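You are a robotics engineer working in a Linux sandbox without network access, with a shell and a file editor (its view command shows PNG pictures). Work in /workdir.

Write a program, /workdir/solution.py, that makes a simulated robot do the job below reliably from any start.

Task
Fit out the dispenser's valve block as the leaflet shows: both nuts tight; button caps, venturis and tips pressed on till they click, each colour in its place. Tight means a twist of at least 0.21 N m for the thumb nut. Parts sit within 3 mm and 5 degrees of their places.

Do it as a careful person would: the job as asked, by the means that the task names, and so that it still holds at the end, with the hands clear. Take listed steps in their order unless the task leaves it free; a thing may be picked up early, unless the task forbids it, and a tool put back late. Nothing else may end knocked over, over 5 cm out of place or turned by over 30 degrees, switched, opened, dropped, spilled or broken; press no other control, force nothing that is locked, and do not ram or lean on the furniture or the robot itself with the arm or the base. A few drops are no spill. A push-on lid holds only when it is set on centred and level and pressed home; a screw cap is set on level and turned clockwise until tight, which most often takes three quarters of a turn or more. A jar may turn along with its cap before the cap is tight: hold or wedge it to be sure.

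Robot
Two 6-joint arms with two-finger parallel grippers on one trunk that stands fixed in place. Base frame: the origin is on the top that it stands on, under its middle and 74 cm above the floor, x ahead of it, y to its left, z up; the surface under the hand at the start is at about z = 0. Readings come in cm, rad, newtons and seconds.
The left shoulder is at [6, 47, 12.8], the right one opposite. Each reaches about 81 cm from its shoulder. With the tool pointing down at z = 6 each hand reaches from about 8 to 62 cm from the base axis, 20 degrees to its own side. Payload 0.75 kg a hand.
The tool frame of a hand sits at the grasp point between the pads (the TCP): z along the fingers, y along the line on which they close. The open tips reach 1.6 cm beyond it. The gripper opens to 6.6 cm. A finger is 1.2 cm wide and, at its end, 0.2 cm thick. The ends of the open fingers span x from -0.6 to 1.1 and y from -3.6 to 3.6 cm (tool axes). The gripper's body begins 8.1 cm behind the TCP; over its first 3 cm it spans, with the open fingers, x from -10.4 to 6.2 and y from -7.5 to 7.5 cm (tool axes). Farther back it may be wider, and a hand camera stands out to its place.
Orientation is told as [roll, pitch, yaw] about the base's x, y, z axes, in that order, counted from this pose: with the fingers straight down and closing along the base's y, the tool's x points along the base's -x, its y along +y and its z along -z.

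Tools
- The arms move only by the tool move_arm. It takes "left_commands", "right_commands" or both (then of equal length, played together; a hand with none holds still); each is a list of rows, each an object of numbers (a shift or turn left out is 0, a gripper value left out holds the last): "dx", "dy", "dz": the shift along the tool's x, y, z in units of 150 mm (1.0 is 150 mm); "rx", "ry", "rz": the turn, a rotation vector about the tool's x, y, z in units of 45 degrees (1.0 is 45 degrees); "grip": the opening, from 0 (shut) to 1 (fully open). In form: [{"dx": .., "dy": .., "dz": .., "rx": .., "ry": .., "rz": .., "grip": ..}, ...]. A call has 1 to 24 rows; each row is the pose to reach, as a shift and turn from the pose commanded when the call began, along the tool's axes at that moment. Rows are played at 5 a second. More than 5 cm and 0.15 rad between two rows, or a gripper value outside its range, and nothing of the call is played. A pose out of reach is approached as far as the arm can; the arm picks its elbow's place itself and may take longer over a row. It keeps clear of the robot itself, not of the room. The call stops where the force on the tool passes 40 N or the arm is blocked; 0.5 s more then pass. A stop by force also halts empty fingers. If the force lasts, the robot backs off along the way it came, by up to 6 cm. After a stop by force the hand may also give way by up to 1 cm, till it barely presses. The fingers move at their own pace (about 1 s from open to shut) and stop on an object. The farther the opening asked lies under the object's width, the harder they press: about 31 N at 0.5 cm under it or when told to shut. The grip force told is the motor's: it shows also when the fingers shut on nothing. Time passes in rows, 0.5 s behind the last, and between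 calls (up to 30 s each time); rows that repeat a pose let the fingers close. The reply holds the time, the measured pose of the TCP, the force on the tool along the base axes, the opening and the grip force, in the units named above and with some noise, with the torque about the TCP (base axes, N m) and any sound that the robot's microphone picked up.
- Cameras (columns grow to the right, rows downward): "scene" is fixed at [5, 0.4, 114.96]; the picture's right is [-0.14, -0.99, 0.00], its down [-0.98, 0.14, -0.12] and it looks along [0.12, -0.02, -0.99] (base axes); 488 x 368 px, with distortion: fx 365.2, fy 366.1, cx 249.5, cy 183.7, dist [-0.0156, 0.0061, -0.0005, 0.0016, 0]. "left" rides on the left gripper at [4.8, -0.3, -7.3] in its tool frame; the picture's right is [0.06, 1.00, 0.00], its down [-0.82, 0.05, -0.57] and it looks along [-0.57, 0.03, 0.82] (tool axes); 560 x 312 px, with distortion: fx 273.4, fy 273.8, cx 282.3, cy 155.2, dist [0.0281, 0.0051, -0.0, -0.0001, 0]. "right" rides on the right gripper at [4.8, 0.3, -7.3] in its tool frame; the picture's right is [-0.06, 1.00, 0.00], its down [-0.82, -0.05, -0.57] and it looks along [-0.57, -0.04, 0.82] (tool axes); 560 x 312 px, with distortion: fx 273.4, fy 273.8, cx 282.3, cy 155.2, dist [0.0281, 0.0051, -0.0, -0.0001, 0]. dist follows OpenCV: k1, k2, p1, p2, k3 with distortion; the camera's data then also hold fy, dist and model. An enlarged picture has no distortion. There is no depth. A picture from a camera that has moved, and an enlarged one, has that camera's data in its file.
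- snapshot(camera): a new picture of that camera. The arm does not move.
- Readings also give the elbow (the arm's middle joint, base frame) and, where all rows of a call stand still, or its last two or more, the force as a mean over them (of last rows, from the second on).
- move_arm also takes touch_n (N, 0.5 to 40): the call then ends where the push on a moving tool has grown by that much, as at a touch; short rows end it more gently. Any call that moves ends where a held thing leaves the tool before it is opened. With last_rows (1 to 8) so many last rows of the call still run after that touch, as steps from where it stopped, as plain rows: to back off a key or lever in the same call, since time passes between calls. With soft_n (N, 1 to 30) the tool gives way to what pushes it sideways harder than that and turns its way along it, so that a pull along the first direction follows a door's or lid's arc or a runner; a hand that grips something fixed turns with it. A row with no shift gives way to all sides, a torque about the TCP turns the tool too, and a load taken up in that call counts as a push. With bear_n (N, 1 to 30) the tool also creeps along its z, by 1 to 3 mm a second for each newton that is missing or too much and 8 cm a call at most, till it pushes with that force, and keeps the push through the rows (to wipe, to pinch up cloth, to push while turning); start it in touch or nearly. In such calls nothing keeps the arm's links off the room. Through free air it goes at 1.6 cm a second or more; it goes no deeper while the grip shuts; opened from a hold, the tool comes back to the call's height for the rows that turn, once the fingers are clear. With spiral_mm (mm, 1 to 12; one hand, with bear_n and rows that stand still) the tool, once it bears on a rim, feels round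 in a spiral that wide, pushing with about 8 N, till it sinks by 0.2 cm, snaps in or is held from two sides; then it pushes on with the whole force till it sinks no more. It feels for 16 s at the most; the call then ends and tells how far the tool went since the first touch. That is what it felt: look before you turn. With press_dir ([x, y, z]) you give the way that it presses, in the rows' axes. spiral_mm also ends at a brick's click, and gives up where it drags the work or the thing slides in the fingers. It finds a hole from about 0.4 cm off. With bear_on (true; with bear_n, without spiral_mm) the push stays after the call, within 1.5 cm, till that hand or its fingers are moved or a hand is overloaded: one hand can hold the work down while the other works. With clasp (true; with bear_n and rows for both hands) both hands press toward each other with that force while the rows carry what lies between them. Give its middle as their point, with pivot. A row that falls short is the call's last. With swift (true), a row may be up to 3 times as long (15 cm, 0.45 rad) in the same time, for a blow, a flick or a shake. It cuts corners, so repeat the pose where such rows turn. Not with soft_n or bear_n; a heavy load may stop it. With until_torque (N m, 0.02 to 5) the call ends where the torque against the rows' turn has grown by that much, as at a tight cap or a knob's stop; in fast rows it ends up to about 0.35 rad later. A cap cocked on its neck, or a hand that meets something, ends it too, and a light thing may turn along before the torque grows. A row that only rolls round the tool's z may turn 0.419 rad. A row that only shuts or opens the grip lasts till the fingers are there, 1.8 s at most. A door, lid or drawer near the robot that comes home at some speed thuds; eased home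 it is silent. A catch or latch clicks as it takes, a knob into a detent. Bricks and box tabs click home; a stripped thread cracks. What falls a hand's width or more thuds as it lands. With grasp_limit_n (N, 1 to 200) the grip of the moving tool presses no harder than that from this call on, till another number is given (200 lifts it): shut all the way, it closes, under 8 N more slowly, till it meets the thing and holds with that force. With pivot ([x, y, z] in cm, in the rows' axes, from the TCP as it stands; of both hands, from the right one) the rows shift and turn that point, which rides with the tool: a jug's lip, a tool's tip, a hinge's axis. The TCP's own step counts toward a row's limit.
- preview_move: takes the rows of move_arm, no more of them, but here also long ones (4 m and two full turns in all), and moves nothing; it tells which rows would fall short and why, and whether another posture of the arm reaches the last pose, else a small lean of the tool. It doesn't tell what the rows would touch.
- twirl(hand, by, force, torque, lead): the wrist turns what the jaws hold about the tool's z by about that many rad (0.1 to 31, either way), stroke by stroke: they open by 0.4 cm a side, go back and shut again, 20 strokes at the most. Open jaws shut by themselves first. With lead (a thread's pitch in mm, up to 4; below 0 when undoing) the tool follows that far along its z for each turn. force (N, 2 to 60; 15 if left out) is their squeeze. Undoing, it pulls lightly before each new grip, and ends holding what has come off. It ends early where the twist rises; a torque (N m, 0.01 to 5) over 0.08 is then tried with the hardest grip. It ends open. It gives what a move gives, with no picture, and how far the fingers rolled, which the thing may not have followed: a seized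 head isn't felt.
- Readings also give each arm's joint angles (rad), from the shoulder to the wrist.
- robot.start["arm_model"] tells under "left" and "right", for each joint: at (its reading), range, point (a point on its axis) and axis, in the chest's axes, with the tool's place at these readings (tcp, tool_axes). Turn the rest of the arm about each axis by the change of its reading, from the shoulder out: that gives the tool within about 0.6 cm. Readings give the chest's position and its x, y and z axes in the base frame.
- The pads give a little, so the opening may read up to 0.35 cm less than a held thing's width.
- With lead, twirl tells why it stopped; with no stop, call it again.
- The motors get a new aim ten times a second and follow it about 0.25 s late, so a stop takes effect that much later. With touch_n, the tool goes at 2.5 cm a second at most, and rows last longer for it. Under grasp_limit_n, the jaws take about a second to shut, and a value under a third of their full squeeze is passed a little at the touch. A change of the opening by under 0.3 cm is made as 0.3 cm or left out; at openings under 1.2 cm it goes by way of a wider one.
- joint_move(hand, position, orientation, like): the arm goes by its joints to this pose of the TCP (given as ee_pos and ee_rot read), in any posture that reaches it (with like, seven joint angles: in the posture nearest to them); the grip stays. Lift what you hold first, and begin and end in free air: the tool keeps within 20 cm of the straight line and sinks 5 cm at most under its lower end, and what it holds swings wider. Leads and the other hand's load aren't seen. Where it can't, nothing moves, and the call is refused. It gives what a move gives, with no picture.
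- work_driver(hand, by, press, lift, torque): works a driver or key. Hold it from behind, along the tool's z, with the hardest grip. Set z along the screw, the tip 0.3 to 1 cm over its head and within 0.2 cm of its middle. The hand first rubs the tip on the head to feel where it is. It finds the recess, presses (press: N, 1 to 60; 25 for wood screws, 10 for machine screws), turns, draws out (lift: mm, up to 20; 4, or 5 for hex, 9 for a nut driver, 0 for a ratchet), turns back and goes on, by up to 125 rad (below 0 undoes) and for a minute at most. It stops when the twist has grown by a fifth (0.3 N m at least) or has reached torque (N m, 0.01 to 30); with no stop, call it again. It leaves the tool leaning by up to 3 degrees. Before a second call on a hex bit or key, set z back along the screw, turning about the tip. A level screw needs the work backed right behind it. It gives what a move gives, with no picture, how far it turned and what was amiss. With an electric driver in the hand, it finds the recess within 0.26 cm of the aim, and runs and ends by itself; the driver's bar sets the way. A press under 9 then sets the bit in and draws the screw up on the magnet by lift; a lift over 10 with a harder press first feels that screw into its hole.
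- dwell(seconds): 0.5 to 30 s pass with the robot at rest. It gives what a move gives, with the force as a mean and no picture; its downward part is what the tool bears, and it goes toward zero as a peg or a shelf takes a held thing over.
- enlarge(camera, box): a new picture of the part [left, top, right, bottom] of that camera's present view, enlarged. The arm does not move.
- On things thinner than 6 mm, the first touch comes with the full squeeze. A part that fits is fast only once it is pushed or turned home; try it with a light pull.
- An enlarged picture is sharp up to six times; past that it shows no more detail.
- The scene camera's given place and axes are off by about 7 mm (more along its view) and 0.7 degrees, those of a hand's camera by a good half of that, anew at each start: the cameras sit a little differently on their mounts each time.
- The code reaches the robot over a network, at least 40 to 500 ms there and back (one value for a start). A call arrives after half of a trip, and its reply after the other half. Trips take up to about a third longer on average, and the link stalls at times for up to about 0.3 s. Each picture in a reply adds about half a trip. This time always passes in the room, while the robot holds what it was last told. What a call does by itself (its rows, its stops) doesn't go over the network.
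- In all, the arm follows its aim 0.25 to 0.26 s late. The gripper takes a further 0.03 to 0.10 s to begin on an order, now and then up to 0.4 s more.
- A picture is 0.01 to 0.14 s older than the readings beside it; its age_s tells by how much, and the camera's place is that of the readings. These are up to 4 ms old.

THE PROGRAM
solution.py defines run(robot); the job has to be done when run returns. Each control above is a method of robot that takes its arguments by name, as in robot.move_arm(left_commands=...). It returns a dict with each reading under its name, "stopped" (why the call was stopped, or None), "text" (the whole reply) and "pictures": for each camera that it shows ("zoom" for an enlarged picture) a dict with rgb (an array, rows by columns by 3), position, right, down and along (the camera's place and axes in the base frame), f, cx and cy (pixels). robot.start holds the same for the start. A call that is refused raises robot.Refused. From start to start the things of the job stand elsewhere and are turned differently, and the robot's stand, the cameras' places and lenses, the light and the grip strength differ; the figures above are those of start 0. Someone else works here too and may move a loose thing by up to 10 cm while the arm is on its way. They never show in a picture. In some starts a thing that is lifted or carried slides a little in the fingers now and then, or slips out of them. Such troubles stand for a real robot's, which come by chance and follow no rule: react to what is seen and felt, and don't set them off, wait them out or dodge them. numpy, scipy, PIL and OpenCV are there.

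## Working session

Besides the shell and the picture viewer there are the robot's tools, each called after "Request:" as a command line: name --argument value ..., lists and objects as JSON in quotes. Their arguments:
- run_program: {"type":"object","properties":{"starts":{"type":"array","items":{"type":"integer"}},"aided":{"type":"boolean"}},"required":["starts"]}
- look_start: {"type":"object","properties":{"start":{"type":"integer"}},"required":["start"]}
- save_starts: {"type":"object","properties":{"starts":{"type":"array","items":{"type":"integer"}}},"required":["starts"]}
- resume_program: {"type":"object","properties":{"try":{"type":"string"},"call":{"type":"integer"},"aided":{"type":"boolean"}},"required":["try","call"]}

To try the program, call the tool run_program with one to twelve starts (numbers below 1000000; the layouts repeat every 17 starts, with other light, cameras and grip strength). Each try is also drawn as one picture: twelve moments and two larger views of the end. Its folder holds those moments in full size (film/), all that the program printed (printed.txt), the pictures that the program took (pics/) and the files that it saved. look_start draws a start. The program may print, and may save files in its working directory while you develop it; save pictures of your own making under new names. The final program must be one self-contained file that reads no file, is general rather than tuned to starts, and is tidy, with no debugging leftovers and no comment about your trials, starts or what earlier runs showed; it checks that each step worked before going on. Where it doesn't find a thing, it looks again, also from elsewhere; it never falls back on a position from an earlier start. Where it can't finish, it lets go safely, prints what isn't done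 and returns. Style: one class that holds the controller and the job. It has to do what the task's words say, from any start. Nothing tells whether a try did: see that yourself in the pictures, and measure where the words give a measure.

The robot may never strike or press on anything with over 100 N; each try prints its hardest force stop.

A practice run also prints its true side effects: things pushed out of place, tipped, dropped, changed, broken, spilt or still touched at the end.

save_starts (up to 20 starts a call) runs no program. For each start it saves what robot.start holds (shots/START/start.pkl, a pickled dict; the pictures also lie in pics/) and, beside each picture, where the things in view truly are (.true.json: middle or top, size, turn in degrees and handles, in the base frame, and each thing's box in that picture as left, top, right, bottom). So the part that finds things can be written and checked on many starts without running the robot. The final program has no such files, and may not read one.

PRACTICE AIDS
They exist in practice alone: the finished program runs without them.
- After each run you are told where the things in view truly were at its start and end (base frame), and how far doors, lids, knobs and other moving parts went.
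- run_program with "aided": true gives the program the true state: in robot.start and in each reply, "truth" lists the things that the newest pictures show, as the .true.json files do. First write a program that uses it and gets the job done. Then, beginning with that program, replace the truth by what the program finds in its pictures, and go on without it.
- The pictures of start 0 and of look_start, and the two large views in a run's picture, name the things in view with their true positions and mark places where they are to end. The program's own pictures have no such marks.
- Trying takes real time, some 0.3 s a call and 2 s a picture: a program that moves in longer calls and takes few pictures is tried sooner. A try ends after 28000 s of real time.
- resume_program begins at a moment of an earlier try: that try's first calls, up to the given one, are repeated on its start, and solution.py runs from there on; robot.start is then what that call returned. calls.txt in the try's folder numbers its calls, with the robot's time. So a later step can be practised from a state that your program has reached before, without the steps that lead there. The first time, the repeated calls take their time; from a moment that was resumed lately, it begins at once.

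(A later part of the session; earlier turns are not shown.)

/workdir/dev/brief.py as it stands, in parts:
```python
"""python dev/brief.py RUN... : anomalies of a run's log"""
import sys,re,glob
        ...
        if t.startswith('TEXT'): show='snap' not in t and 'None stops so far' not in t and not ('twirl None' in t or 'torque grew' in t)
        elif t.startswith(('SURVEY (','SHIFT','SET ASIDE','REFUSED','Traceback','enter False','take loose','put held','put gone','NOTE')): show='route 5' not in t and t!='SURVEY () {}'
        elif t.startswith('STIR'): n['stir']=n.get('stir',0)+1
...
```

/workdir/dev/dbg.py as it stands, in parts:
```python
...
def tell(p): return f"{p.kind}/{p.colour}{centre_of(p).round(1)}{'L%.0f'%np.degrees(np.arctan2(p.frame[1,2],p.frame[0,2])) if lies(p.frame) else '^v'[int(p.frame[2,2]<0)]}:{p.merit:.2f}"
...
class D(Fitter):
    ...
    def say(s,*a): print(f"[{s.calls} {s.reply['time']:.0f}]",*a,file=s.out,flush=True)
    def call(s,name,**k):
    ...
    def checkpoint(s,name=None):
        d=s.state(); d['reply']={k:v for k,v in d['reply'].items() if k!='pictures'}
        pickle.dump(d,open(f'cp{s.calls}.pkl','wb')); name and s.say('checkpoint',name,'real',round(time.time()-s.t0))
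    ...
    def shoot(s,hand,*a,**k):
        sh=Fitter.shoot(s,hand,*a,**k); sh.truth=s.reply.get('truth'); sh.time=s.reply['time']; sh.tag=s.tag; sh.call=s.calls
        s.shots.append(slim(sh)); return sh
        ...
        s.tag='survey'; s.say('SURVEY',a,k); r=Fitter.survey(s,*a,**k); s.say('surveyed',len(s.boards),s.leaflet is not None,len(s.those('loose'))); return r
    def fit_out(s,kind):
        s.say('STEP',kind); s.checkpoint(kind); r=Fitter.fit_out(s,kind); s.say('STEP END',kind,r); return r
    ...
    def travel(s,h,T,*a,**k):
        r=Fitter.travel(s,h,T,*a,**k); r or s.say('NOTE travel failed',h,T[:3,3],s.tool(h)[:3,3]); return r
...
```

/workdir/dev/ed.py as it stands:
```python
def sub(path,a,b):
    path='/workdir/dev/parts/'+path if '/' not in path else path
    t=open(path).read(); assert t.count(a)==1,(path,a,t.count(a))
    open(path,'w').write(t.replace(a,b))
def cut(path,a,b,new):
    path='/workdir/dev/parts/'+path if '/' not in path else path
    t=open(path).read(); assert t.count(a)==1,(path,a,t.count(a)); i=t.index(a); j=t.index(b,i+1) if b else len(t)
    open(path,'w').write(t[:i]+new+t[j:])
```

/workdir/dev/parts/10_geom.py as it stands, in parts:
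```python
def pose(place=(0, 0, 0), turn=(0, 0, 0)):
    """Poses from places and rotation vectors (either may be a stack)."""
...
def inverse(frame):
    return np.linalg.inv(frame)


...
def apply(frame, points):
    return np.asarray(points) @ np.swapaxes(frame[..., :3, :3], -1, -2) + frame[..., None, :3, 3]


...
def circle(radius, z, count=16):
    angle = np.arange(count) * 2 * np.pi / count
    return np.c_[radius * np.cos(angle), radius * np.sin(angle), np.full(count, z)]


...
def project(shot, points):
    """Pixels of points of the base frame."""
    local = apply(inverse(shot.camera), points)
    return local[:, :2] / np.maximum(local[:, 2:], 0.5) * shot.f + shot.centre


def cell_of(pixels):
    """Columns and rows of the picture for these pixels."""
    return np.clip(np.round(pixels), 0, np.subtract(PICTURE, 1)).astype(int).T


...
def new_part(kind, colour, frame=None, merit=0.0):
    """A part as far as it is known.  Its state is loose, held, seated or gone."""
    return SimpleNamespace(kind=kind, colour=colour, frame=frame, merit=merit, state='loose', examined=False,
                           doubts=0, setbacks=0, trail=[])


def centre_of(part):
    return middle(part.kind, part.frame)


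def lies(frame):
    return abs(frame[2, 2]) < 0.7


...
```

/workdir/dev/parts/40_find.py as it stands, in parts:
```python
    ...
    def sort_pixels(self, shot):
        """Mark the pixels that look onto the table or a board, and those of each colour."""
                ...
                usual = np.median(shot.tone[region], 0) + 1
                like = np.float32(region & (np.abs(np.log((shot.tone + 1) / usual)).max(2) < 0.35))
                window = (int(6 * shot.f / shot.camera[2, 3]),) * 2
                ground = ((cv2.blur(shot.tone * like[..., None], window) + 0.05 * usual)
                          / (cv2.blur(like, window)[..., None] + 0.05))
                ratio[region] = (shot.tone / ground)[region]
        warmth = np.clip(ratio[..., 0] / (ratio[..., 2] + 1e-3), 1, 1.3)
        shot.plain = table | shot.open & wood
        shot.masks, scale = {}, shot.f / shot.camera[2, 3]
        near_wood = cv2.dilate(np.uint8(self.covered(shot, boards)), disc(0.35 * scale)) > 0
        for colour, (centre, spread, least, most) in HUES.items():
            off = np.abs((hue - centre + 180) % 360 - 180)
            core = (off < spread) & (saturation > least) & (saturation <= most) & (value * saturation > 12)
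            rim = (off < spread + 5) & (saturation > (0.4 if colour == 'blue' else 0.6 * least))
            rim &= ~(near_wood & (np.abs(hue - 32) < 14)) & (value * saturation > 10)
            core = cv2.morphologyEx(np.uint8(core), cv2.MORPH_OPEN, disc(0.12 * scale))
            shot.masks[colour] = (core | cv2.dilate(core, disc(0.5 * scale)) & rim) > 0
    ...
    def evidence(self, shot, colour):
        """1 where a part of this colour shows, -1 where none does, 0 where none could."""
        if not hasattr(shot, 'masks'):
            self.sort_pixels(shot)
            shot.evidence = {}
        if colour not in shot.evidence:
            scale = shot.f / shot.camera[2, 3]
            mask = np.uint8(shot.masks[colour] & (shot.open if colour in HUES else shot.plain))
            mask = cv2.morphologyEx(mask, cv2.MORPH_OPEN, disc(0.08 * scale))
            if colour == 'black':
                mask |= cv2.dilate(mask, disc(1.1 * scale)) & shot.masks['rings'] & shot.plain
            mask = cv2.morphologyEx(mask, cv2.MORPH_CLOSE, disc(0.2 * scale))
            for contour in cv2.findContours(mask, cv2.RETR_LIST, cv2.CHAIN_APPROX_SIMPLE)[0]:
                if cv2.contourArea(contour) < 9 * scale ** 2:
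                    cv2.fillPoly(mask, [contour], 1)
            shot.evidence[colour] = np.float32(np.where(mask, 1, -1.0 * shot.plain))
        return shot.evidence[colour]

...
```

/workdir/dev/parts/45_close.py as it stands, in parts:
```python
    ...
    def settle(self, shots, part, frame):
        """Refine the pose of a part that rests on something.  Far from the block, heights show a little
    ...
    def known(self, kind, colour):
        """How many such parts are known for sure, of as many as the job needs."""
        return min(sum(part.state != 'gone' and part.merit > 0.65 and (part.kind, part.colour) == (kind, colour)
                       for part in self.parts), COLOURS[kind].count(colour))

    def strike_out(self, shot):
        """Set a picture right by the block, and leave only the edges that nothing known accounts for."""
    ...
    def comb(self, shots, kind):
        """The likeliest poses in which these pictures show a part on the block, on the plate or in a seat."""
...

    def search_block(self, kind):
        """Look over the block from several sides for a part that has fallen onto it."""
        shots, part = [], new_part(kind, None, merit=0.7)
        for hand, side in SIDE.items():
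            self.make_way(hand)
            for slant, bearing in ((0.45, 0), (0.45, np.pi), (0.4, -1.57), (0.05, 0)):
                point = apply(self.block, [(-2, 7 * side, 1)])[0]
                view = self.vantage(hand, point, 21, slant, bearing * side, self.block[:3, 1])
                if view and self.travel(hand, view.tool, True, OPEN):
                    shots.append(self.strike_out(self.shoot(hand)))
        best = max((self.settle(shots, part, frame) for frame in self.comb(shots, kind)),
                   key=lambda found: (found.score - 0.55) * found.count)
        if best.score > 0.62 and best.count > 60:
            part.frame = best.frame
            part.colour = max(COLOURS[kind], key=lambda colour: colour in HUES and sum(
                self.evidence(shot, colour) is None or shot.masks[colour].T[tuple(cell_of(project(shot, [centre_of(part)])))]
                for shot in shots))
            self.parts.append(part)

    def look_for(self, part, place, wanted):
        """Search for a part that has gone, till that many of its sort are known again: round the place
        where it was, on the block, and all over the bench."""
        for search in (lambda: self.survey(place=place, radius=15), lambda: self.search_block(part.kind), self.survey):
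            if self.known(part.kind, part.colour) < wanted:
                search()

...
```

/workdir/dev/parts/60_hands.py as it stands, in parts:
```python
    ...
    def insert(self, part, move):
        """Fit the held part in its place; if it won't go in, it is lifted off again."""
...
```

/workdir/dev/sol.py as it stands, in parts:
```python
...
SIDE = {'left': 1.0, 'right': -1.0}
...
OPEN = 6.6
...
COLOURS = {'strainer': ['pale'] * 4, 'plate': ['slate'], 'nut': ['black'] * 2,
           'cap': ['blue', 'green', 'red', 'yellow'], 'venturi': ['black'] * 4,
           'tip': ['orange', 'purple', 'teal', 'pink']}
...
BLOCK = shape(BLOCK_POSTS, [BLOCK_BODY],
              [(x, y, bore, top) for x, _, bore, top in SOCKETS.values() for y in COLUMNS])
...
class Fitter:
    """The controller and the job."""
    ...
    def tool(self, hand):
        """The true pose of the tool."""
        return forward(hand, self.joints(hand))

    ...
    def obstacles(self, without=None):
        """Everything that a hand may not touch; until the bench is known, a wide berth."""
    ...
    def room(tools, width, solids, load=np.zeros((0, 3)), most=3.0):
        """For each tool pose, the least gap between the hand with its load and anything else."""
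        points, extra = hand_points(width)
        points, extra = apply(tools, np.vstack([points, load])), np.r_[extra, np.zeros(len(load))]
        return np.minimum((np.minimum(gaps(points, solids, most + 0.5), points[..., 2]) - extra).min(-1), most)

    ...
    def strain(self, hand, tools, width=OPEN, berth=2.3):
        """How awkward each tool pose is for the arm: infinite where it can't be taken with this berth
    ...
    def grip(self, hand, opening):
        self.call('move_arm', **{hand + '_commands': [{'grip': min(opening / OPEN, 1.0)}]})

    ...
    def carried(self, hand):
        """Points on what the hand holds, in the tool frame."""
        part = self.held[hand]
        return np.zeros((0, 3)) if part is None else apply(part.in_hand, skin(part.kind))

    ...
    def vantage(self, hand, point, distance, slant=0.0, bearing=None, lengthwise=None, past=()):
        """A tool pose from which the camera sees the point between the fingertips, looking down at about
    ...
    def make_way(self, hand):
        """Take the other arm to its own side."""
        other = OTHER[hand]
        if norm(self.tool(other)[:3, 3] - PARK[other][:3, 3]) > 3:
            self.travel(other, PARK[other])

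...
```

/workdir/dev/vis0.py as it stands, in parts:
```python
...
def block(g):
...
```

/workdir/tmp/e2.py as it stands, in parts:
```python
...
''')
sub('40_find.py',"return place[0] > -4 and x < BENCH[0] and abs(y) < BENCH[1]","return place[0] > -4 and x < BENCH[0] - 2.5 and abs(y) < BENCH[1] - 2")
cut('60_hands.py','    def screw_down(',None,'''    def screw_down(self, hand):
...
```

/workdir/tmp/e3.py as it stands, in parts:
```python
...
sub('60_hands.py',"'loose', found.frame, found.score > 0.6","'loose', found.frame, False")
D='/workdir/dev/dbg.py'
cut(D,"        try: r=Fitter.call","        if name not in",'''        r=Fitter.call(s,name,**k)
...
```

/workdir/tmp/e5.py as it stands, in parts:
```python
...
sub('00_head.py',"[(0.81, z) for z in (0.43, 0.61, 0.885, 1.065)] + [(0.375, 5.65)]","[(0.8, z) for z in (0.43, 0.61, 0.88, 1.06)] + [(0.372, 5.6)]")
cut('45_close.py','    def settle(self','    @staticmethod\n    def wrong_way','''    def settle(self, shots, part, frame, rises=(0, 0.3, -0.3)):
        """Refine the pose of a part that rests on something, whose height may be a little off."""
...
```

```bash
cd /workdir && cat > tmp/e1.py <<'EOF'
import sys; sys.path.insert(0,'dev')
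from ed import *
cut('45_close.py','    def search_block(self, kind):','    def look_for(self','''    def colour_of(self, shots, part):
        """Which of its kind's colours these pictures show where a part lies."""
        votes = dict.fromkeys(COLOURS[part.kind], 0)
        for shot in shots if len(votes) > 1 else ():
            self.sort_pixels(shot)
            column, row = cell_of(project(shot, centre_of(part) + circle(0.3, 0)))
            votes = {colour: count + shot.masks[colour][row, column].sum() for colour, count in votes.items()}
        return max(votes, key=votes.get)

    def search_block(self, kind):
        """Look over the block from several sides for a part that has fallen onto it."""
        shots, part = [], new_part(kind, None, merit=0.7)
        for hand, side in SIDE.items():
            self.make_way(hand)
            for slant, bearing in ((0.45, 0), (0.45, np.pi), (0.4, -1.57), (0.05, 0)):
                point = apply(self.block, [(-2, 7 * side, 1)])[0]
                view = self.vantage(hand, point, 21, slant, bearing * side, self.block[:3, 1])
                if view and self.travel(hand, view.tool, True, OPEN):
                    shots.append(self.strike_out(self.shoot(hand)))
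        fits = [self.settle(shots, part, frame) for frame in self.comb(shots, kind)] if kind != 'plate' else []
        best = max(fits, key=lambda found: (found.score - 0.55) * found.count, default=None)
        if best and best.score > 0.62 and best.count > 60:
            part.frame = best.frame
            part.colour = self.colour_of(shots, part)
            self.parts.append(part)

''')
sub('40_find.py','''            self.sort_pixels(shot)
            shot.evidence = {}
''','''            self.sort_pixels(shot)
''')
sub('40_find.py',"shot.masks, scale = {}, shot.f","shot.masks, shot.evidence, scale = {}, {}, shot.f")
s=open('dev/dbg.py').read()
s=s.replace("    def fit_out(s,kind):","""    def search_block(s,kind):
        s.tag='search '+kind; n=len(s.parts); t=time.process_time(); s.say('SEARCH BLOCK',kind); s.checkpoint(); Fitter.search_block(s,kind); s.say('SEARCH found',[(tell(p),apply(inverse(s.block),[centre_of(p)])[0]) for p in s.parts[n:]],f'{time.process_time()-t:.0f}s')
    def look_for(s,p,at,n): s.say('LOOK FOR',tell(p),at,n); Fitter.look_for(s,p,at,n); s.say('LOOK end',s.known(p.kind,p.colour)>=n)
    def fit_out(s,kind):""")
open('dev/dbg.py','w').write(s)
s=open('dev/brief.py').read()
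s=s.replace("('SURVEY (',","('SURVEY (','SEARCH','LOOK','DROPPED',")
open('dev/brief.py','w').write(s)
EOF
python tmp/e1.py && python dev/build.py && cat dev/ed.py && cat tmp/idc.py && ls runs | tail -30
```

```text
def sub(path,a,b):
    path='/workdir/dev/parts/'+path if '/' not in path else path
    t=open(path).read(); assert t.count(a)==1,(path,a,t.count(a))
    open(path,'w').write(t.replace(a,b))
def cut(path,a,b,new):
    path='/workdir/dev/parts/'+path if '/' not in path else path
    t=open(path).read(); assert t.count(a)==1,(path,a,t.count(a)); i=t.index(a); j=t.index(b,i+1) if b else len(t)
    open(path,'w').write(t[:i]+new+t[j:])
# replay identify on all examine cases; compare stance with what the run concluded
import sys,re,os; sys.path.insert(0,'/workdir/dev'); sys.path.insert(0,'/workdir/tmp')
from tools import *
import dbg
from id import cases
for run in sys.argv[1:]:
    L=open(f'/workdir/runs/{run}/log.txt').read().splitlines(); n=0; T=0; gapsv=[]
    for call,s,p,shots in cases(run):
        if n>26: break
        for q in s.parts: q.trail=[]
        was=[l for l in L if 'identify' in l and f'[{shots[-1].call} ' in l and p.kind+'/'+p.colour in l]
        c=centre_of(p); was=sorted(was,key=lambda l:norm(np.array(re.search(r'\w\[([^\]]*)\]',l)[1].split(),float)-c))[:1]
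        F=[]; st=s.settle
        def rec(*a): f=st(*a); F.append(f); return f
        s.settle=rec; t=time.time(); ok=s.identify(shots,p); T+=time.time()-t; n+=1
        F.sort(key=lambda f:-f.merit); alt=[f for f in F if f.frame[:3,2]@F[0].frame[:3,2]<0.8]
        new=dbg.tell(p); old=was[0].split('identify')[1].split() if was else None
        ost=was and re.search(r'\]([L^v][-\d]*):',was[0])[1]; nst=re.search(r'\]([L^v][-\d]*):',new)[1]
        same=was and ost[0]==nst[0] and (ost[0]!='L' or abs((int(ost[1:])-int(nst[1:])+180)%360-180)<12) and (old[0]=='True')==ok
        if not same or (ok and alt and F[0].merit-alt[0].merit<0.08 and p.kind not in('cap','plate')) or F[0].merit<0.78: print(run[4:],call,ok,new,'was',old and old[0],ost,round(F[0].merit,2),alt and round(alt[0].merit,2))
    print(run,n,'%.1fs'%(T/n))
030_start15
031_start15
032_start1
033_start2
033_start3
033_start4
033_start5
033_start6
034_start10
034_start11
034_start12
034_start13
034_start14
034_start16
034_start17
034_start20
034_start24
034_start25
034_start32
034_start9
035_start18
035_start19
035_start21
035_start22
035_start23
035_start26
035_start27
035_start28
035_start29
035_start30
```

```bash
cd /workdir && cp dev/drop.py dev/drop_data.py && cat > dev/drop.py <<'EOF'
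from dbg import *
class Drop(D):
    """practice only: lets some parts fall over the block; the normal flow has to recover"""
    odds=dict(strainer=0.25,plate=0.0,nut=0.3,cap=0.25,venturi=0.25,tip=0.25)
    def insert(s,part,move):
        if not hasattr(s,'rng'): s.rng=np.random.default_rng(int(abs(s.block[0,3])*1e4)); s.asked=set()
        key=part.kind,len(s.done)
        if key in s.asked: return D.insert(s,part,move)
        s.asked.add(key)
        if s.rng.random()>s.odds[part.kind]: return D.insert(s,part,move)
        h=move.hand
        for k in range(20):
            if part.kind=='plate': T=pose(s.block[:3,0]*s.rng.uniform(-2,9)+(0,0,s.rng.uniform(10,11.5)-move.goal[2,3]))@move.put
            else:
                at=apply(s.block,[(s.rng.uniform(-7,2),SIDE[h]*s.rng.uniform(-3,15),0)])[0]
                T=pose(np.r_[(at-move.goal[:3,3])[:2],s.rng.uniform(9.5,12)-move.goal[2,3]])@move.put
            if np.isfinite(s.strain(h,T)) and s.room(T,OPEN,s.obstacles(),s.carried(h))>0.5 and s.travel(h,T): break
        s.grip(h,part.span+1.0); s.call('dwell',seconds=1.0); s.grip(h,0); s.say('DROPPED',part.kind,part.colour,apply(inverse(s.block),[s.tool(h)[:3,3]])[0]); s.checkpoint()
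    def fit_out(s,kind):
        D.fit_out(s,kind); return True
class PlateDrop(Drop):
    odds=dict(strainer=0,plate=1,nut=0,cap=0,venturi=0,tip=0)
    def fit_out(s,kind):
        return D.fit_out(s,kind) and kind!='plate'
EOF
cat solution.py; timeout 500 python tmp/idc.py 034_start10 033_start2
```

```text
import sys
sys.path.insert(0,'/workdir/dev')
from drop import *
def run(robot): full(robot,None,Drop)
start10 140 False strainer/pale[15.1 13.2  1.4]^:0.80 was False ^ 0.11 0.11
start10 351 False nut/black[ 45.4 -39.6   0.8]^:0.58 was False ^ 0 0
start10 447 True cap/green[ 50.9 -46.5   0.9]^:0.88 was False ^ 0.86 0.52
start10 453 True cap/green[ 50.9 -46.5   0.9]^:0.88 was False ^ 0.85 0.5
start10 484 True cap/blue[ 50.  -38.4   0.9]^:0.87 was False ^ 0.88 0.74
start10 487 True cap/blue[ 49.9 -38.4   0.9]^:0.87 was False ^ 0.94 0.68
start10 918 True tip/teal[ 50.2 -29.9   0.7]L-110:0.85 was False L-111 0.74 0.47
034_start10 27 1.0s
033_start2 21 0.9s
```

Request:
run_program --starts '[33,34,35,36,37,38,39,40,41,42]' --aided true

```text
start 33: the program ran to its end; ended at 3414 s after 1703 calls; force stops 0; side effects: none; picture: runs/036_start33/film.png
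truly, at the start (base frame, cm): inlet strainer middle [35.9, 23.1, 1.4], turned 10.0 degrees; inlet strainer middle [51.6, 37.0, 1.4], turned -27.0 degrees; inlet strainer middle [19.2, 42.1, 1.4], turned -32.0 degrees; inlet strainer middle [22.5, 24.4, 1.4], turned -108.0 degrees; retaining plate middle [44.5, 3.5, 1.8], turned -90.0 degrees; venturi middle [53.1, 46.3, 1.2], turned 106.0 degrees; metering tip middle [36.1, -41.3, 0.8], turned 112.0 degrees; button cap middle [45.6, -39.8, 0.9], turned 105.0 degrees; venturi middle [13.9, 25.0, 1.2], turned 96.0 degrees; metering tip middle [38.5, -11.1, 0.8], turned -34.0 degrees; button cap middle [22.7, -26.8, 0.9], turned -69.0 degrees; venturi middle [30.3, 50.1, 1.2], turned 119.0 degrees; metering tip middle [51.1, -31.2, 0.8], turned -22.0 degrees; button cap middle [24.3, -35.6, 0.9], turned -152.0 degrees; venturi middle [49.1, 28.8, 1.2], turned -123.0 degrees; metering tip middle [39.8, -15.9, 0.8], turned -5.0 degrees
truly, at the end (base frame, cm): inlet strainer middle [33.5, 0.2, 5.5], turned 168.0 degrees; retaining plate middle [32.2, 3.5, 7.3], turned -90.0 degrees; venturi middle [27.2, 6.8, 6.9], turned 139.0 degrees; metering tip middle [23.9, 13.4, 5.7], turned 102.0 degrees; button cap middle [30.8, 13.4, 8.8], turned 90.0 degrees; venturi middle [27.2, 0.2, 6.9], turned -33.0 degrees; metering tip middle [23.9, 6.8, 5.6], turned -18.0 degrees; button cap middle [30.8, 6.8, 8.8], turned 113.0 degrees; venturi middle [27.9, 10.0, 5.2], turned -50.0 degrees; metering tip middle [23.9, 0.2, 5.6], turned -79.0 degrees; button cap middle [30.8, 0.2, 8.8], turned -107.0 degrees; venturi middle [27.2, 13.4, 6.9], turned 116.0 degrees; metering tip middle [23.9, -6.4, 5.6], turned -95.0 degrees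; button cap middle [30.8, -6.4, 8.8], turned 17.0 degrees; thumb nut middle [32.1, -11.1, 8.4], turned -162.0 degrees; thumb nut middle [32.1, 18.1, 8.4], turned -175.0 degrees
Not fitted: 1 x strainer, 1 x venturi

start 34: the program ran to its end; ended at 3263 s after 1657 calls; force stops 0; side effects: none; picture: runs/036_start34/film.png
truly, at the start (base frame, cm): inlet strainer middle [12.5, 28.2, 1.4], turned -7.0 degrees; inlet strainer middle [45.1, 23.9, 1.4], turned -120.0 degrees; inlet strainer middle [18.3, 11.8, 1.4], turned -115.0 degrees; inlet strainer middle [23.0, 33.2, 1.4], turned 42.0 degrees; retaining plate middle [45.8, -5.1, 1.8], turned -91.0 degrees; venturi middle [38.1, 40.4, 1.2], turned 161.0 degrees; metering tip middle [25.1, -54.0, 0.8], turned -155.0 degrees; button cap middle [29.2, -43.4, 2.7], turned 95.0 degrees; venturi middle [35.3, 13.9, 1.2], turned 70.0 degrees; metering tip middle [39.7, -25.1, 0.8], turned -40.0 degrees; button cap middle [33.6, -27.2, 1.3], turned 36.0 degrees; venturi middle [52.6, 19.2, 1.2], turned -79.0 degrees; metering tip middle [23.8, -27.8, 0.8], turned -49.0 degrees; button cap middle [29.2, -52.3, 0.9], turned 156.0 degrees; venturi middle [60.8, 25.3, 1.2], turned 63.0 degrees; metering tip middle [26.3, -46.9, 0.8], turned -122.0 degrees
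truly, at the end (base frame, cm): inlet strainer middle [4.5, -5.1, 1.1], turned 150.0 degrees; retaining plate middle [32.1, -6.5, 7.3], turned -90.0 degrees; venturi middle [27.2, 3.4, 6.9], turned 30.0 degrees; metering tip middle [23.9, 3.4, 5.6], turned -7.0 degrees; button cap middle [30.8, 3.4, 8.8], turned 80.0 degrees; venturi middle [27.2, -9.8, 6.9], turned 60.0 degrees; metering tip middle [23.9, -3.2, 5.6], turned -42.0 degrees; button cap middle [30.8, -3.2, 8.8], turned 25.0 degrees; venturi middle [27.2, -16.4, 6.9], turned 131.0 degrees; metering tip middle [23.9, -9.8, 5.6], turned -164.0 degrees; button cap middle [30.8, -9.8, 8.8], turned -159.0 degrees; venturi middle [27.2, -3.2, 6.9], turned -10.0 degrees; metering tip middle [23.9, -16.4, 5.6], turned 153.0 degrees; button cap middle [30.8, -16.4, 8.8], turned -152.0 degrees; thumb nut middle [32.1, -21.1, 8.4], turned 37.0 degrees; thumb nut middle [32.1, 8.1, 8.4], turned 6.0 degrees
Not fitted: 1 x strainer

start 35: the program ran to its end; ended at 3933 s after 1919 calls; force stops 0; side effects: none; picture: runs/036_start35/film.png
truly, at the start (base frame, cm): inlet strainer middle [35.1, 23.9, 1.4], turned -174.0 degrees; inlet strainer middle [49.9, 41.0, 1.4], turned -21.0 degrees; inlet strainer middle [45.1, 45.8, 1.4], turned 54.0 degrees; retaining plate middle [43.3, 3.8, 1.8], turned -85.0 degrees; metering tip middle [22.2, -33.9, 0.8], turned -151.0 degrees; button cap middle [47.4, -38.3, 0.9], turned -60.0 degrees; metering tip middle [52.3, -25.2, 0.8], turned 11.0 degrees; button cap middle [43.6, -26.9, 2.7], turned -105.0 degrees; venturi middle [49.5, 50.8, 1.2], turned 84.0 degrees; metering tip middle [35.4, -46.5, 0.8], turned -96.0 degrees; button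 cap middle [28.1, -41.5, 0.9], turned -107.0 degrees; venturi middle [48.5, 28.9, 1.2], turned -41.0 degrees; metering tip middle [32.2, -45.3, 0.7], turned 13.0 degrees; button cap middle [43.3, -16.8, 0.9], turned 113.0 degrees; thumb nut middle [50.6, -12.8, 0.8], turned -105.0 degrees; thumb nut middle [39.5, -9.4, 0.8], turned 133.0 degrees
truly, at the end (base frame, cm): inlet strainer middle [33.5, 6.8, 5.5], turned -159.0 degrees; inlet strainer middle [33.5, 13.4, 5.5], turned 23.0 degrees; inlet strainer middle [33.5, -6.4, 5.5], turned -6.0 degrees; retaining plate middle [32.2, 3.6, 7.3], turned -90.0 degrees; venturi middle [27.2, 13.4, 6.9], turned -177.0 degrees; metering tip middle [23.9, 13.4, 5.6], turned -30.0 degrees; button cap middle [31.5, -1.7, 5.3], turned 17.0 degrees; venturi middle [27.2, -6.4, 6.9], turned 54.0 degrees; metering tip middle [23.9, 6.7, 5.6], turned -96.0 degrees; button cap middle [30.8, 6.8, 8.8], turned -165.0 degrees; venturi middle [27.9, 4.5, 6.6], turned 144.0 degrees; metering tip middle [23.9, 0.2, 5.6], turned -8.0 degrees; button cap middle [30.8, 0.2, 8.8], turned -89.0 degrees; venturi middle [27.2, 0.2, 6.9], turned -148.0 degrees; metering tip middle [23.9, -6.4, 5.6], turned -51.0 degrees; button cap middle [30.8, -6.4, 8.8], turned 53.0 degrees
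Not fitted: 1 x cap, 1 x venturi

start 36: the program ran to its end; ended at 3477 s after 1848 calls; force stops 0; side effects: none; picture: runs/036_start36/film.png
truly, at the start (base frame, cm): inlet strainer middle [20.0, 24.1, 1.4], turned 80.0 degrees; inlet strainer middle [16.8, 32.8, 1.4], turned -110.0 degrees; inlet strainer middle [25.8, 43.6, 1.4], turned 122.0 degrees; inlet strainer middle [38.0, 17.8, 1.4], turned 5.0 degrees; retaining plate middle [44.5, 3.5, 1.8], turned -90.0 degrees; venturi middle [50.7, 19.5, 1.2], turned -149.0 degrees; metering tip middle [49.2, -32.8, 0.7], turned 30.0 degrees; button cap middle [36.9, -15.9, 0.9], turned -108.0 degrees; venturi middle [27.4, 35.7, 1.2], turned 170.0 degrees; metering tip middle [25.0, -36.1, 0.7], turned -72.0 degrees; button cap middle [36.6, -46.5, 0.9], turned 38.0 degrees; venturi middle [49.9, 28.7, 1.2], turned -135.0 degrees; metering tip middle [53.3, -23.7, 0.7], turned -22.0 degrees; button cap middle [49.0, -22.4, 0.9], turned -132.0 degrees; venturi middle [59.9, 31.7, 1.2], turned 43.0 degrees; metering tip middle [49.6, -9.7, 0.7], turned -15.0 degrees
truly, at the end (base frame, cm): inlet strainer middle [33.5, -6.4, 5.5], turned 165.0 degrees; retaining plate middle [32.1, 3.6, 7.3], turned -90.0 degrees; venturi middle [27.2, -6.4, 6.9], turned -116.0 degrees; metering tip middle [26.7, 4.2, 4.8], turned -130.0 degrees; button cap middle [30.8, 13.4, 8.8], turned 6.0 degrees; venturi middle [27.2, 0.2, 6.9], turned 112.0 degrees; metering tip middle [23.9, 6.8, 5.6], turned -26.0 degrees; button cap middle [30.8, 6.8, 8.8], turned -8.0 degrees; venturi middle [27.2, 13.4, 6.9], turned -178.0 degrees; metering tip middle [23.9, 0.2, 5.6], turned -27.0 degrees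; button cap middle [30.8, 0.2, 8.8], turned -174.0 degrees; venturi middle [27.2, 6.8, 6.9], turned 115.0 degrees; metering tip middle [23.9, -6.4, 5.6], turned -94.0 degrees; button cap middle [30.8, -6.4, 8.8], turned -99.0 degrees; thumb nut middle [32.1, 18.1, 8.4], turned -143.0 degrees; thumb nut middle [23.7, 4.3, 4.8], turned -62.0 degrees
Not fitted: 1 x nut, 1 x tip

start 37: the program ran to its end; ended at 2243 s after 1144 calls; force stops 0; side effects: none; picture: runs/036_start37/film.png
truly, at the start (base frame, cm): inlet strainer middle [28.3, 46.0, 1.4], turned -28.0 degrees; inlet strainer middle [45.2, 32.4, 1.4], turned -33.0 degrees; inlet strainer middle [33.6, 13.2, 1.4], turned -168.0 degrees; inlet strainer middle [23.3, 17.7, 1.4], turned 47.0 degrees; retaining plate middle [44.5, -6.5, 1.8], turned -90.0 degrees; venturi middle [45.5, 45.2, 1.2], turned -110.0 degrees; metering tip middle [48.2, -41.0, 0.8], turned -159.0 degrees; button cap middle [26.4, -44.2, 0.9], turned -78.0 degrees; venturi middle [55.1, 22.4, 1.2], turned 40.0 degrees; metering tip middle [37.7, -7.6, 0.7], turned -140.0 degrees; button cap middle [40.8, -54.6, 0.9], turned -90.0 degrees; venturi middle [16.1, 28.1, 1.2], turned 120.0 degrees; metering tip middle [35.9, -53.0, 0.8], turned -78.0 degrees; button cap middle [29.5, -54.0, 0.9], turned -39.0 degrees; venturi middle [15.0, 36.2, 1.2], turned -156.0 degrees; metering tip middle [24.5, -27.9, 0.7], turned -71.0 degrees
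truly, at the end (base frame, cm): inlet strainer middle [33.5, -9.8, 5.5], turned -52.0 degrees; inlet strainer middle [33.5, -16.4, 5.5], turned -67.0 degrees; retaining plate middle [32.2, -6.5, 7.3], turned -90.0 degrees; venturi middle [27.2, -3.2, 6.9], turned 135.0 degrees; metering tip middle [23.9, 3.4, 5.6], turned -31.0 degrees; button cap middle [30.8, 3.4, 8.8], turned -168.0 degrees; venturi middle [27.2, -16.4, 6.9], turned -140.0 degrees; metering tip middle [23.9, -3.2, 5.6], turned -10.0 degrees; button cap middle [30.8, -3.2, 8.8], turned -134.0 degrees; venturi middle [27.2, -9.8, 6.9], turned -5.0 degrees; metering tip middle [23.9, -9.8, 5.7], turned -13.0 degrees; button cap middle [30.8, -9.8, 8.8], turned 63.0 degrees; venturi middle [27.2, 3.4, 6.9], turned 57.0 degrees; metering tip middle [24.0, -16.3, 5.6], turned -162.0 degrees; button cap middle [30.8, -16.4, 8.8], turned -132.0 degrees; thumb nut middle [32.1, -21.1, 8.4], turned 25.0 degrees
The valve block is fitted out.

start 38: the program ran to its end; ended at 2111 s after 1209 calls; force stops 0; side effects: none; picture: runs/036_start38/film.png
truly, at the start (base frame, cm): inlet strainer middle [46.6, 30.6, 1.4], turned 136.0 degrees; inlet strainer middle [22.8, 20.6, 1.4], turned 104.0 degrees; inlet strainer middle [48.3, 16.9, 1.4], turned 81.0 degrees; inlet strainer middle [22.9, 28.4, 1.4], turned 3.0 degrees; retaining plate middle [45.4, -11.3, 1.8], turned -91.0 degrees; venturi middle [35.5, 42.4, 1.2], turned -39.0 degrees; metering tip middle [38.4, -23.6, 0.8], turned 104.0 degrees; button cap middle [49.6, -22.7, 0.9], turned 13.0 degrees; venturi middle [18.0, 14.7, 1.2], turned 78.0 degrees; metering tip middle [21.5, -36.3, 0.8], turned 158.0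 degrees; button cap middle [27.7, -52.7, 0.9], turned -170.0 degrees; venturi middle [16.2, 33.2, 1.2], turned 23.0 degrees; metering tip middle [46.7, -34.1, 0.8], turned 80.0 degrees; button cap middle [29.8, -35.1, 2.7], turned 0.0 degrees; venturi middle [27.0, 24.2, 1.2], turned 85.0 degrees; metering tip middle [36.5, -54.1, 0.7], turned -7.0 degrees
truly, at the end (base frame, cm): inlet strainer middle [33.5, 3.4, 5.5], turned 141.0 degrees; retaining plate middle [32.2, -6.6, 7.3], turned -90.0 degrees; venturi middle [27.2, -3.2, 6.9], turned 16.0 degrees; metering tip middle [23.9, 3.4, 5.6], turned 138.0 degrees; button cap middle [30.8, 3.4, 8.8], turned -116.0 degrees; venturi middle [27.2, 3.4, 6.9], turned 101.0 degrees; metering tip middle [23.9, -3.2, 5.6], turned 34.0 degrees; button cap middle [30.8, -3.2, 8.8], turned -111.0 degrees; venturi middle [27.2, -16.4, 6.9], turned -19.0 degrees; metering tip middle [23.9, -9.8, 5.6], turned -15.0 degrees; button cap middle [30.8, -9.8, 8.8], turned -32.0 degrees; venturi middle [27.2, -9.8, 6.9], turned 34.0 degrees; metering tip middle [23.9, -16.4, 5.6], turned -87.0 degrees; button cap middle [30.8, -16.4, 8.8], turned -95.0 degrees; thumb nut middle [32.1, 8.1, 8.4], turned 171.0 degrees; thumb nut middle [32.1, -21.1, 8.4], turned -176.0 degrees
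The valve block is fitted out.

start 39: the program ran to its end; ended at 3987 s after 2262 calls; force stops 0; side effects: none; picture: runs/036_start39/film.png
truly, at the start (base frame, cm): inlet strainer middle [45.8, 50.3, 1.4], turned 110.0 degrees; inlet strainer middle [50.3, 17.5, 1.4], turned 7.0 degrees; inlet strainer middle [19.9, 28.8, 1.4], turned -25.0 degrees; inlet strainer middle [55.7, 29.7, 1.4], turned -95.0 degrees; retaining plate middle [44.5, 3.5, 1.8], turned -90.0 degrees; venturi middle [23.7, 49.6, 1.2], turned 135.0 degrees; metering tip middle [39.8, -44.7, 0.7], turned -70.0 degrees; button cap middle [49.3, -23.7, 0.9], turned 100.0 degrees; venturi middle [45.8, 26.8, 1.2], turned -176.0 degrees; button cap middle [25.4, -20.5, 0.9], turned -142.0 degrees; venturi middle [41.2, 22.5, 1.2], turned 76.0 degrees; metering tip middle [45.9, -35.9, 0.8], turned 169.0 degrees; button cap middle [39.8, -14.1, 0.9], turned -148.0 degrees; venturi middle [51.3, 36.0, 1.2], turned 73.0 degrees; metering tip middle [46.4, -39.6, 0.7], turned -1.0 degrees; button cap middle [50.6, -1.4, 0.9], turned -151.0 degrees
truly, at the end (base frame, cm): inlet strainer middle [33.5, 13.4, 5.5], turned -9.0 degrees; inlet strainer middle [33.5, -6.4, 5.5], turned 81.0 degrees; retaining plate middle [32.1, 3.4, 7.3], turned -90.0 degrees; venturi middle [27.2, 6.8, 6.9], turned 14.0 degrees; metering tip middle [30.4, 6.6, 11.2], turned -101.0 degrees; button cap middle [30.8, 13.4, 8.8], turned 107.0 degrees; venturi middle [27.2, -6.4, 6.9], turned -102.0 degrees; metering tip middle [23.9, 6.8, 5.6], turned -90.0 degrees; button cap middle [30.8, 6.8, 8.8], turned 173.0 degrees; venturi middle [27.2, 0.2, 6.9], turned 163.0 degrees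; metering tip middle [23.9, 0.2, 5.6], turned 26.0 degrees; button cap middle [30.8, 0.2, 8.8], turned -133.0 degrees; venturi middle [27.2, 13.4, 6.9], turned 31.0 degrees; metering tip middle [23.9, -6.4, 5.6], turned -8.0 degrees; button cap middle [30.8, -6.4, 8.8], turned 80.0 degrees; thumb nut middle [32.1, -11.1, 8.4], turned 126.0 degrees
Not fitted: 1 x tip

start 40: the program ran to its end; ended at 2740 s after 1534 calls; force stops 0; side effects: none; picture: runs/036_start40/film.png
truly, at the start (base frame, cm): inlet strainer middle [16.4, 38.4, 1.4], turned -18.0 degrees; inlet strainer middle [41.9, 28.5, 1.4], turned 167.0 degrees; inlet strainer middle [34.7, 12.3, 1.4], turned -51.0 degrees; inlet strainer middle [35.4, 18.4, 1.4], turned 154.0 degrees; retaining plate middle [42.1, -1.9, 1.8], turned -95.0 degrees; venturi middle [29.5, 19.6, 1.2], turned -9.0 degrees; metering tip middle [20.6, -42.1, 0.7], turned -44.0 degrees; venturi middle [40.3, 22.9, 1.2], turned 163.0 degrees; metering tip middle [32.3, 7.5, 0.8], turned -164.0 degrees; button cap middle [42.7, -42.7, 0.9], turned 25.0 degrees; venturi middle [9.2, 28.6, 1.2], turned -171.0 degrees; metering tip middle [43.0, -26.7, 0.8], turned -75.0 degrees; button cap middle [19.5, -26.9, 0.9], turned 16.0 degrees; venturi middle [48.8, 25.1, 1.2], turned 55.0 degrees; metering tip middle [32.7, -17.1, 0.8], turned -47.0 degrees; button cap middle [31.5, -26.7, 2.7], turned 62.0 degrees
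truly, at the end (base frame, cm): inlet strainer middle [28.5, 1.8, 5.5], turned 107.0 degrees; inlet strainer middle [28.5, -4.8, 5.5], turned -80.0 degrees; inlet strainer middle [28.5, 8.4, 5.5], turned -160.0 degrees; retaining plate middle [27.2, -1.4, 7.3], turned -90.0 degrees; venturi middle [22.2, 8.4, 6.9], turned 90.0 degrees; metering tip middle [18.9, 8.4, 5.6], turned 20.0 degrees; button cap middle [25.8, 8.4, 8.8], turned -48.0 degrees; venturi middle [22.2, -11.4, 6.9], turned -75.0 degrees; metering tip middle [18.9, 1.8, 5.6], turned -10.0 degrees; button cap middle [25.8, 1.8, 8.8], turned 40.0 degrees; venturi middle [22.2, 1.8, 6.9], turned 0.0 degrees; metering tip middle [18.9, -4.8, 5.6], turned -23.0 degrees; button cap middle [25.8, -4.8, 8.8], turned 46.0 degrees; venturi middle [-6.5, -23.2, 1.2], turned -167.0 degrees; metering tip middle [18.9, -11.4, 5.6], turned -122.0 degrees; button cap middle [25.8, -11.4, 8.8], turned 122.0 degrees
Not fitted: 1 x venturi

start 41: the program ran to its end; ended at 2021 s after 1194 calls; force stops 0; side effects: none; picture: runs/036_start41/film.png
truly, at the start (base frame, cm): inlet strainer middle [20.7, 51.2, 1.4], turned 28.0 degrees; inlet strainer middle [55.0, 33.2, 1.4], turned -21.0 degrees; inlet strainer middle [12.7, 34.0, 1.4], turned 76.0 degrees; inlet strainer middle [27.8, 27.5, 1.4], turned 142.0 degrees; retaining plate middle [46.5, 1.7, 1.8], turned -82.0 degrees; venturi middle [22.1, 21.3, 1.2], turned -3.0 degrees; metering tip middle [36.6, -9.5, 0.7], turned 179.0 degrees; button cap middle [46.1, -19.7, 0.9], turned -76.0 degrees; metering tip middle [23.3, -28.0, 0.7], turned -147.0 degrees; button cap middle [32.4, -45.5, 1.3], turned 171.0 degrees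; venturi middle [12.6, 21.3, 1.2], turned 105.0 degrees; metering tip middle [52.2, -27.3, 0.8], turned 12.0 degrees; button cap middle [39.8, -33.5, 2.7], turned -112.0 degrees; venturi middle [52.2, 44.4, 1.2], turned -3.0 degrees; metering tip middle [50.6, -22.9, 0.7], turned -7.0 degrees; thumb nut middle [25.6, -19.0, 0.8], turned 113.0 degrees
truly, at the end (base frame, cm): inlet strainer middle [33.5, 13.4, 5.5], turned 10.0 degrees; inlet strainer middle [33.5, 6.8, 5.5], turned -173.0 degrees; retaining plate middle [32.0, 3.6, 7.3], turned -90.0 degrees; venturi middle [27.2, 6.8, 6.9], turned -176.0 degrees; metering tip middle [23.9, 13.4, 5.6], turned -47.0 degrees; button cap middle [30.8, 13.4, 8.8], turned -92.0 degrees; venturi middle [27.2, -6.4, 6.9], turned 123.0 degrees; metering tip middle [23.9, 6.8, 5.6], turned -149.0 degrees; button cap middle [30.8, 6.8, 8.8], turned -169.0 degrees; venturi middle [27.2, 0.2, 6.9], turned 44.0 degrees; metering tip middle [23.9, 0.2, 5.6], turned -75.0 degrees; button cap middle [30.8, 0.2, 8.8], turned -172.0 degrees; venturi middle [27.2, 13.4, 6.9], turned 105.0 degrees; metering tip middle [23.9, -6.4, 5.6], turned 12.0 degrees; button cap middle [30.8, -6.4, 8.8], turned -99.0 degrees; thumb nut middle [32.1, 18.1, 8.4], turned 170.0 degrees
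The valve block is fitted out.

start 42: the program ran to its end; ended at 3933 s after 1904 calls; force stops 0; side effects: none; picture: runs/036_start42/film.png
truly, at the start (base frame, cm): inlet strainer middle [46.5, 33.0, 1.4], turned -30.0 degrees; inlet strainer middle [7.6, 11.0, 1.4], turned -123.0 degrees; inlet strainer middle [30.5, 10.4, 1.4], turned -151.0 degrees; retaining plate middle [32.2, -11.2, 1.8], turned -85.0 degrees; venturi middle [15.6, 31.6, 1.2], turned 101.0 degrees; metering tip middle [19.6, -29.3, 0.7], turned -75.0 degrees; button cap middle [30.8, -44.2, 2.7], turned -23.0 degrees; venturi middle [44.0, 43.3, 1.2], turned -154.0 degrees; metering tip middle [36.6, -35.9, 0.8], turned -107.0 degrees; button cap middle [40.2, -25.3, 0.9], turned 2.0 degrees; venturi middle [39.0, 16.6, 1.2], turned -99.0 degrees; metering tip middle [12.0, -23.9, 0.8], turned 65.0 degrees; button cap middle [23.6, -27.1, 0.9], turned -13.0 degrees; venturi middle [1.6, 25.6, 1.2], turned 34.0 degrees; metering tip middle [38.4, -40.2, 0.8], turned -13.0 degrees; button cap middle [13.3, -36.3, 0.9], turned 157.0 degrees
truly, at the end (base frame, cm): inlet strainer middle [23.5, 3.4, 5.5], turned -91.0 degrees; retaining plate middle [22.1, -6.4, 7.3], turned -90.0 degrees; venturi middle [17.2, -3.2, 6.9], turned 167.0 degrees; metering tip middle [13.9, 3.4, 5.6], turned -34.0 degrees; button cap middle [20.8, 3.4, 8.8], turned 21.0 degrees; venturi middle [17.2, -9.8, 6.9], turned 127.0 degrees; metering tip middle [13.9, -3.2, 5.6], turned 21.0 degrees; button cap middle [20.8, -3.2, 8.8], turned 168.0 degrees; venturi middle [17.2, -16.4, 6.9], turned 153.0 degrees; metering tip middle [13.9, -9.8, 5.7], turned 41.0 degrees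; button cap middle [20.8, -9.8, 8.8], turned -137.0 degrees; venturi middle [17.2, 3.4, 6.9], turned 11.0 degrees; metering tip middle [13.9, -16.4, 5.6], turned 11.0 degrees; button cap middle [20.8, -16.4, 8.8], turned 113.0 degrees; thumb nut middle [22.1, -21.1, 8.4], turned -175.0 degrees; thumb nut middle [22.1, 8.1, 8.4], turned 4.0 degrees
Not fitted: 1 x strainer
```

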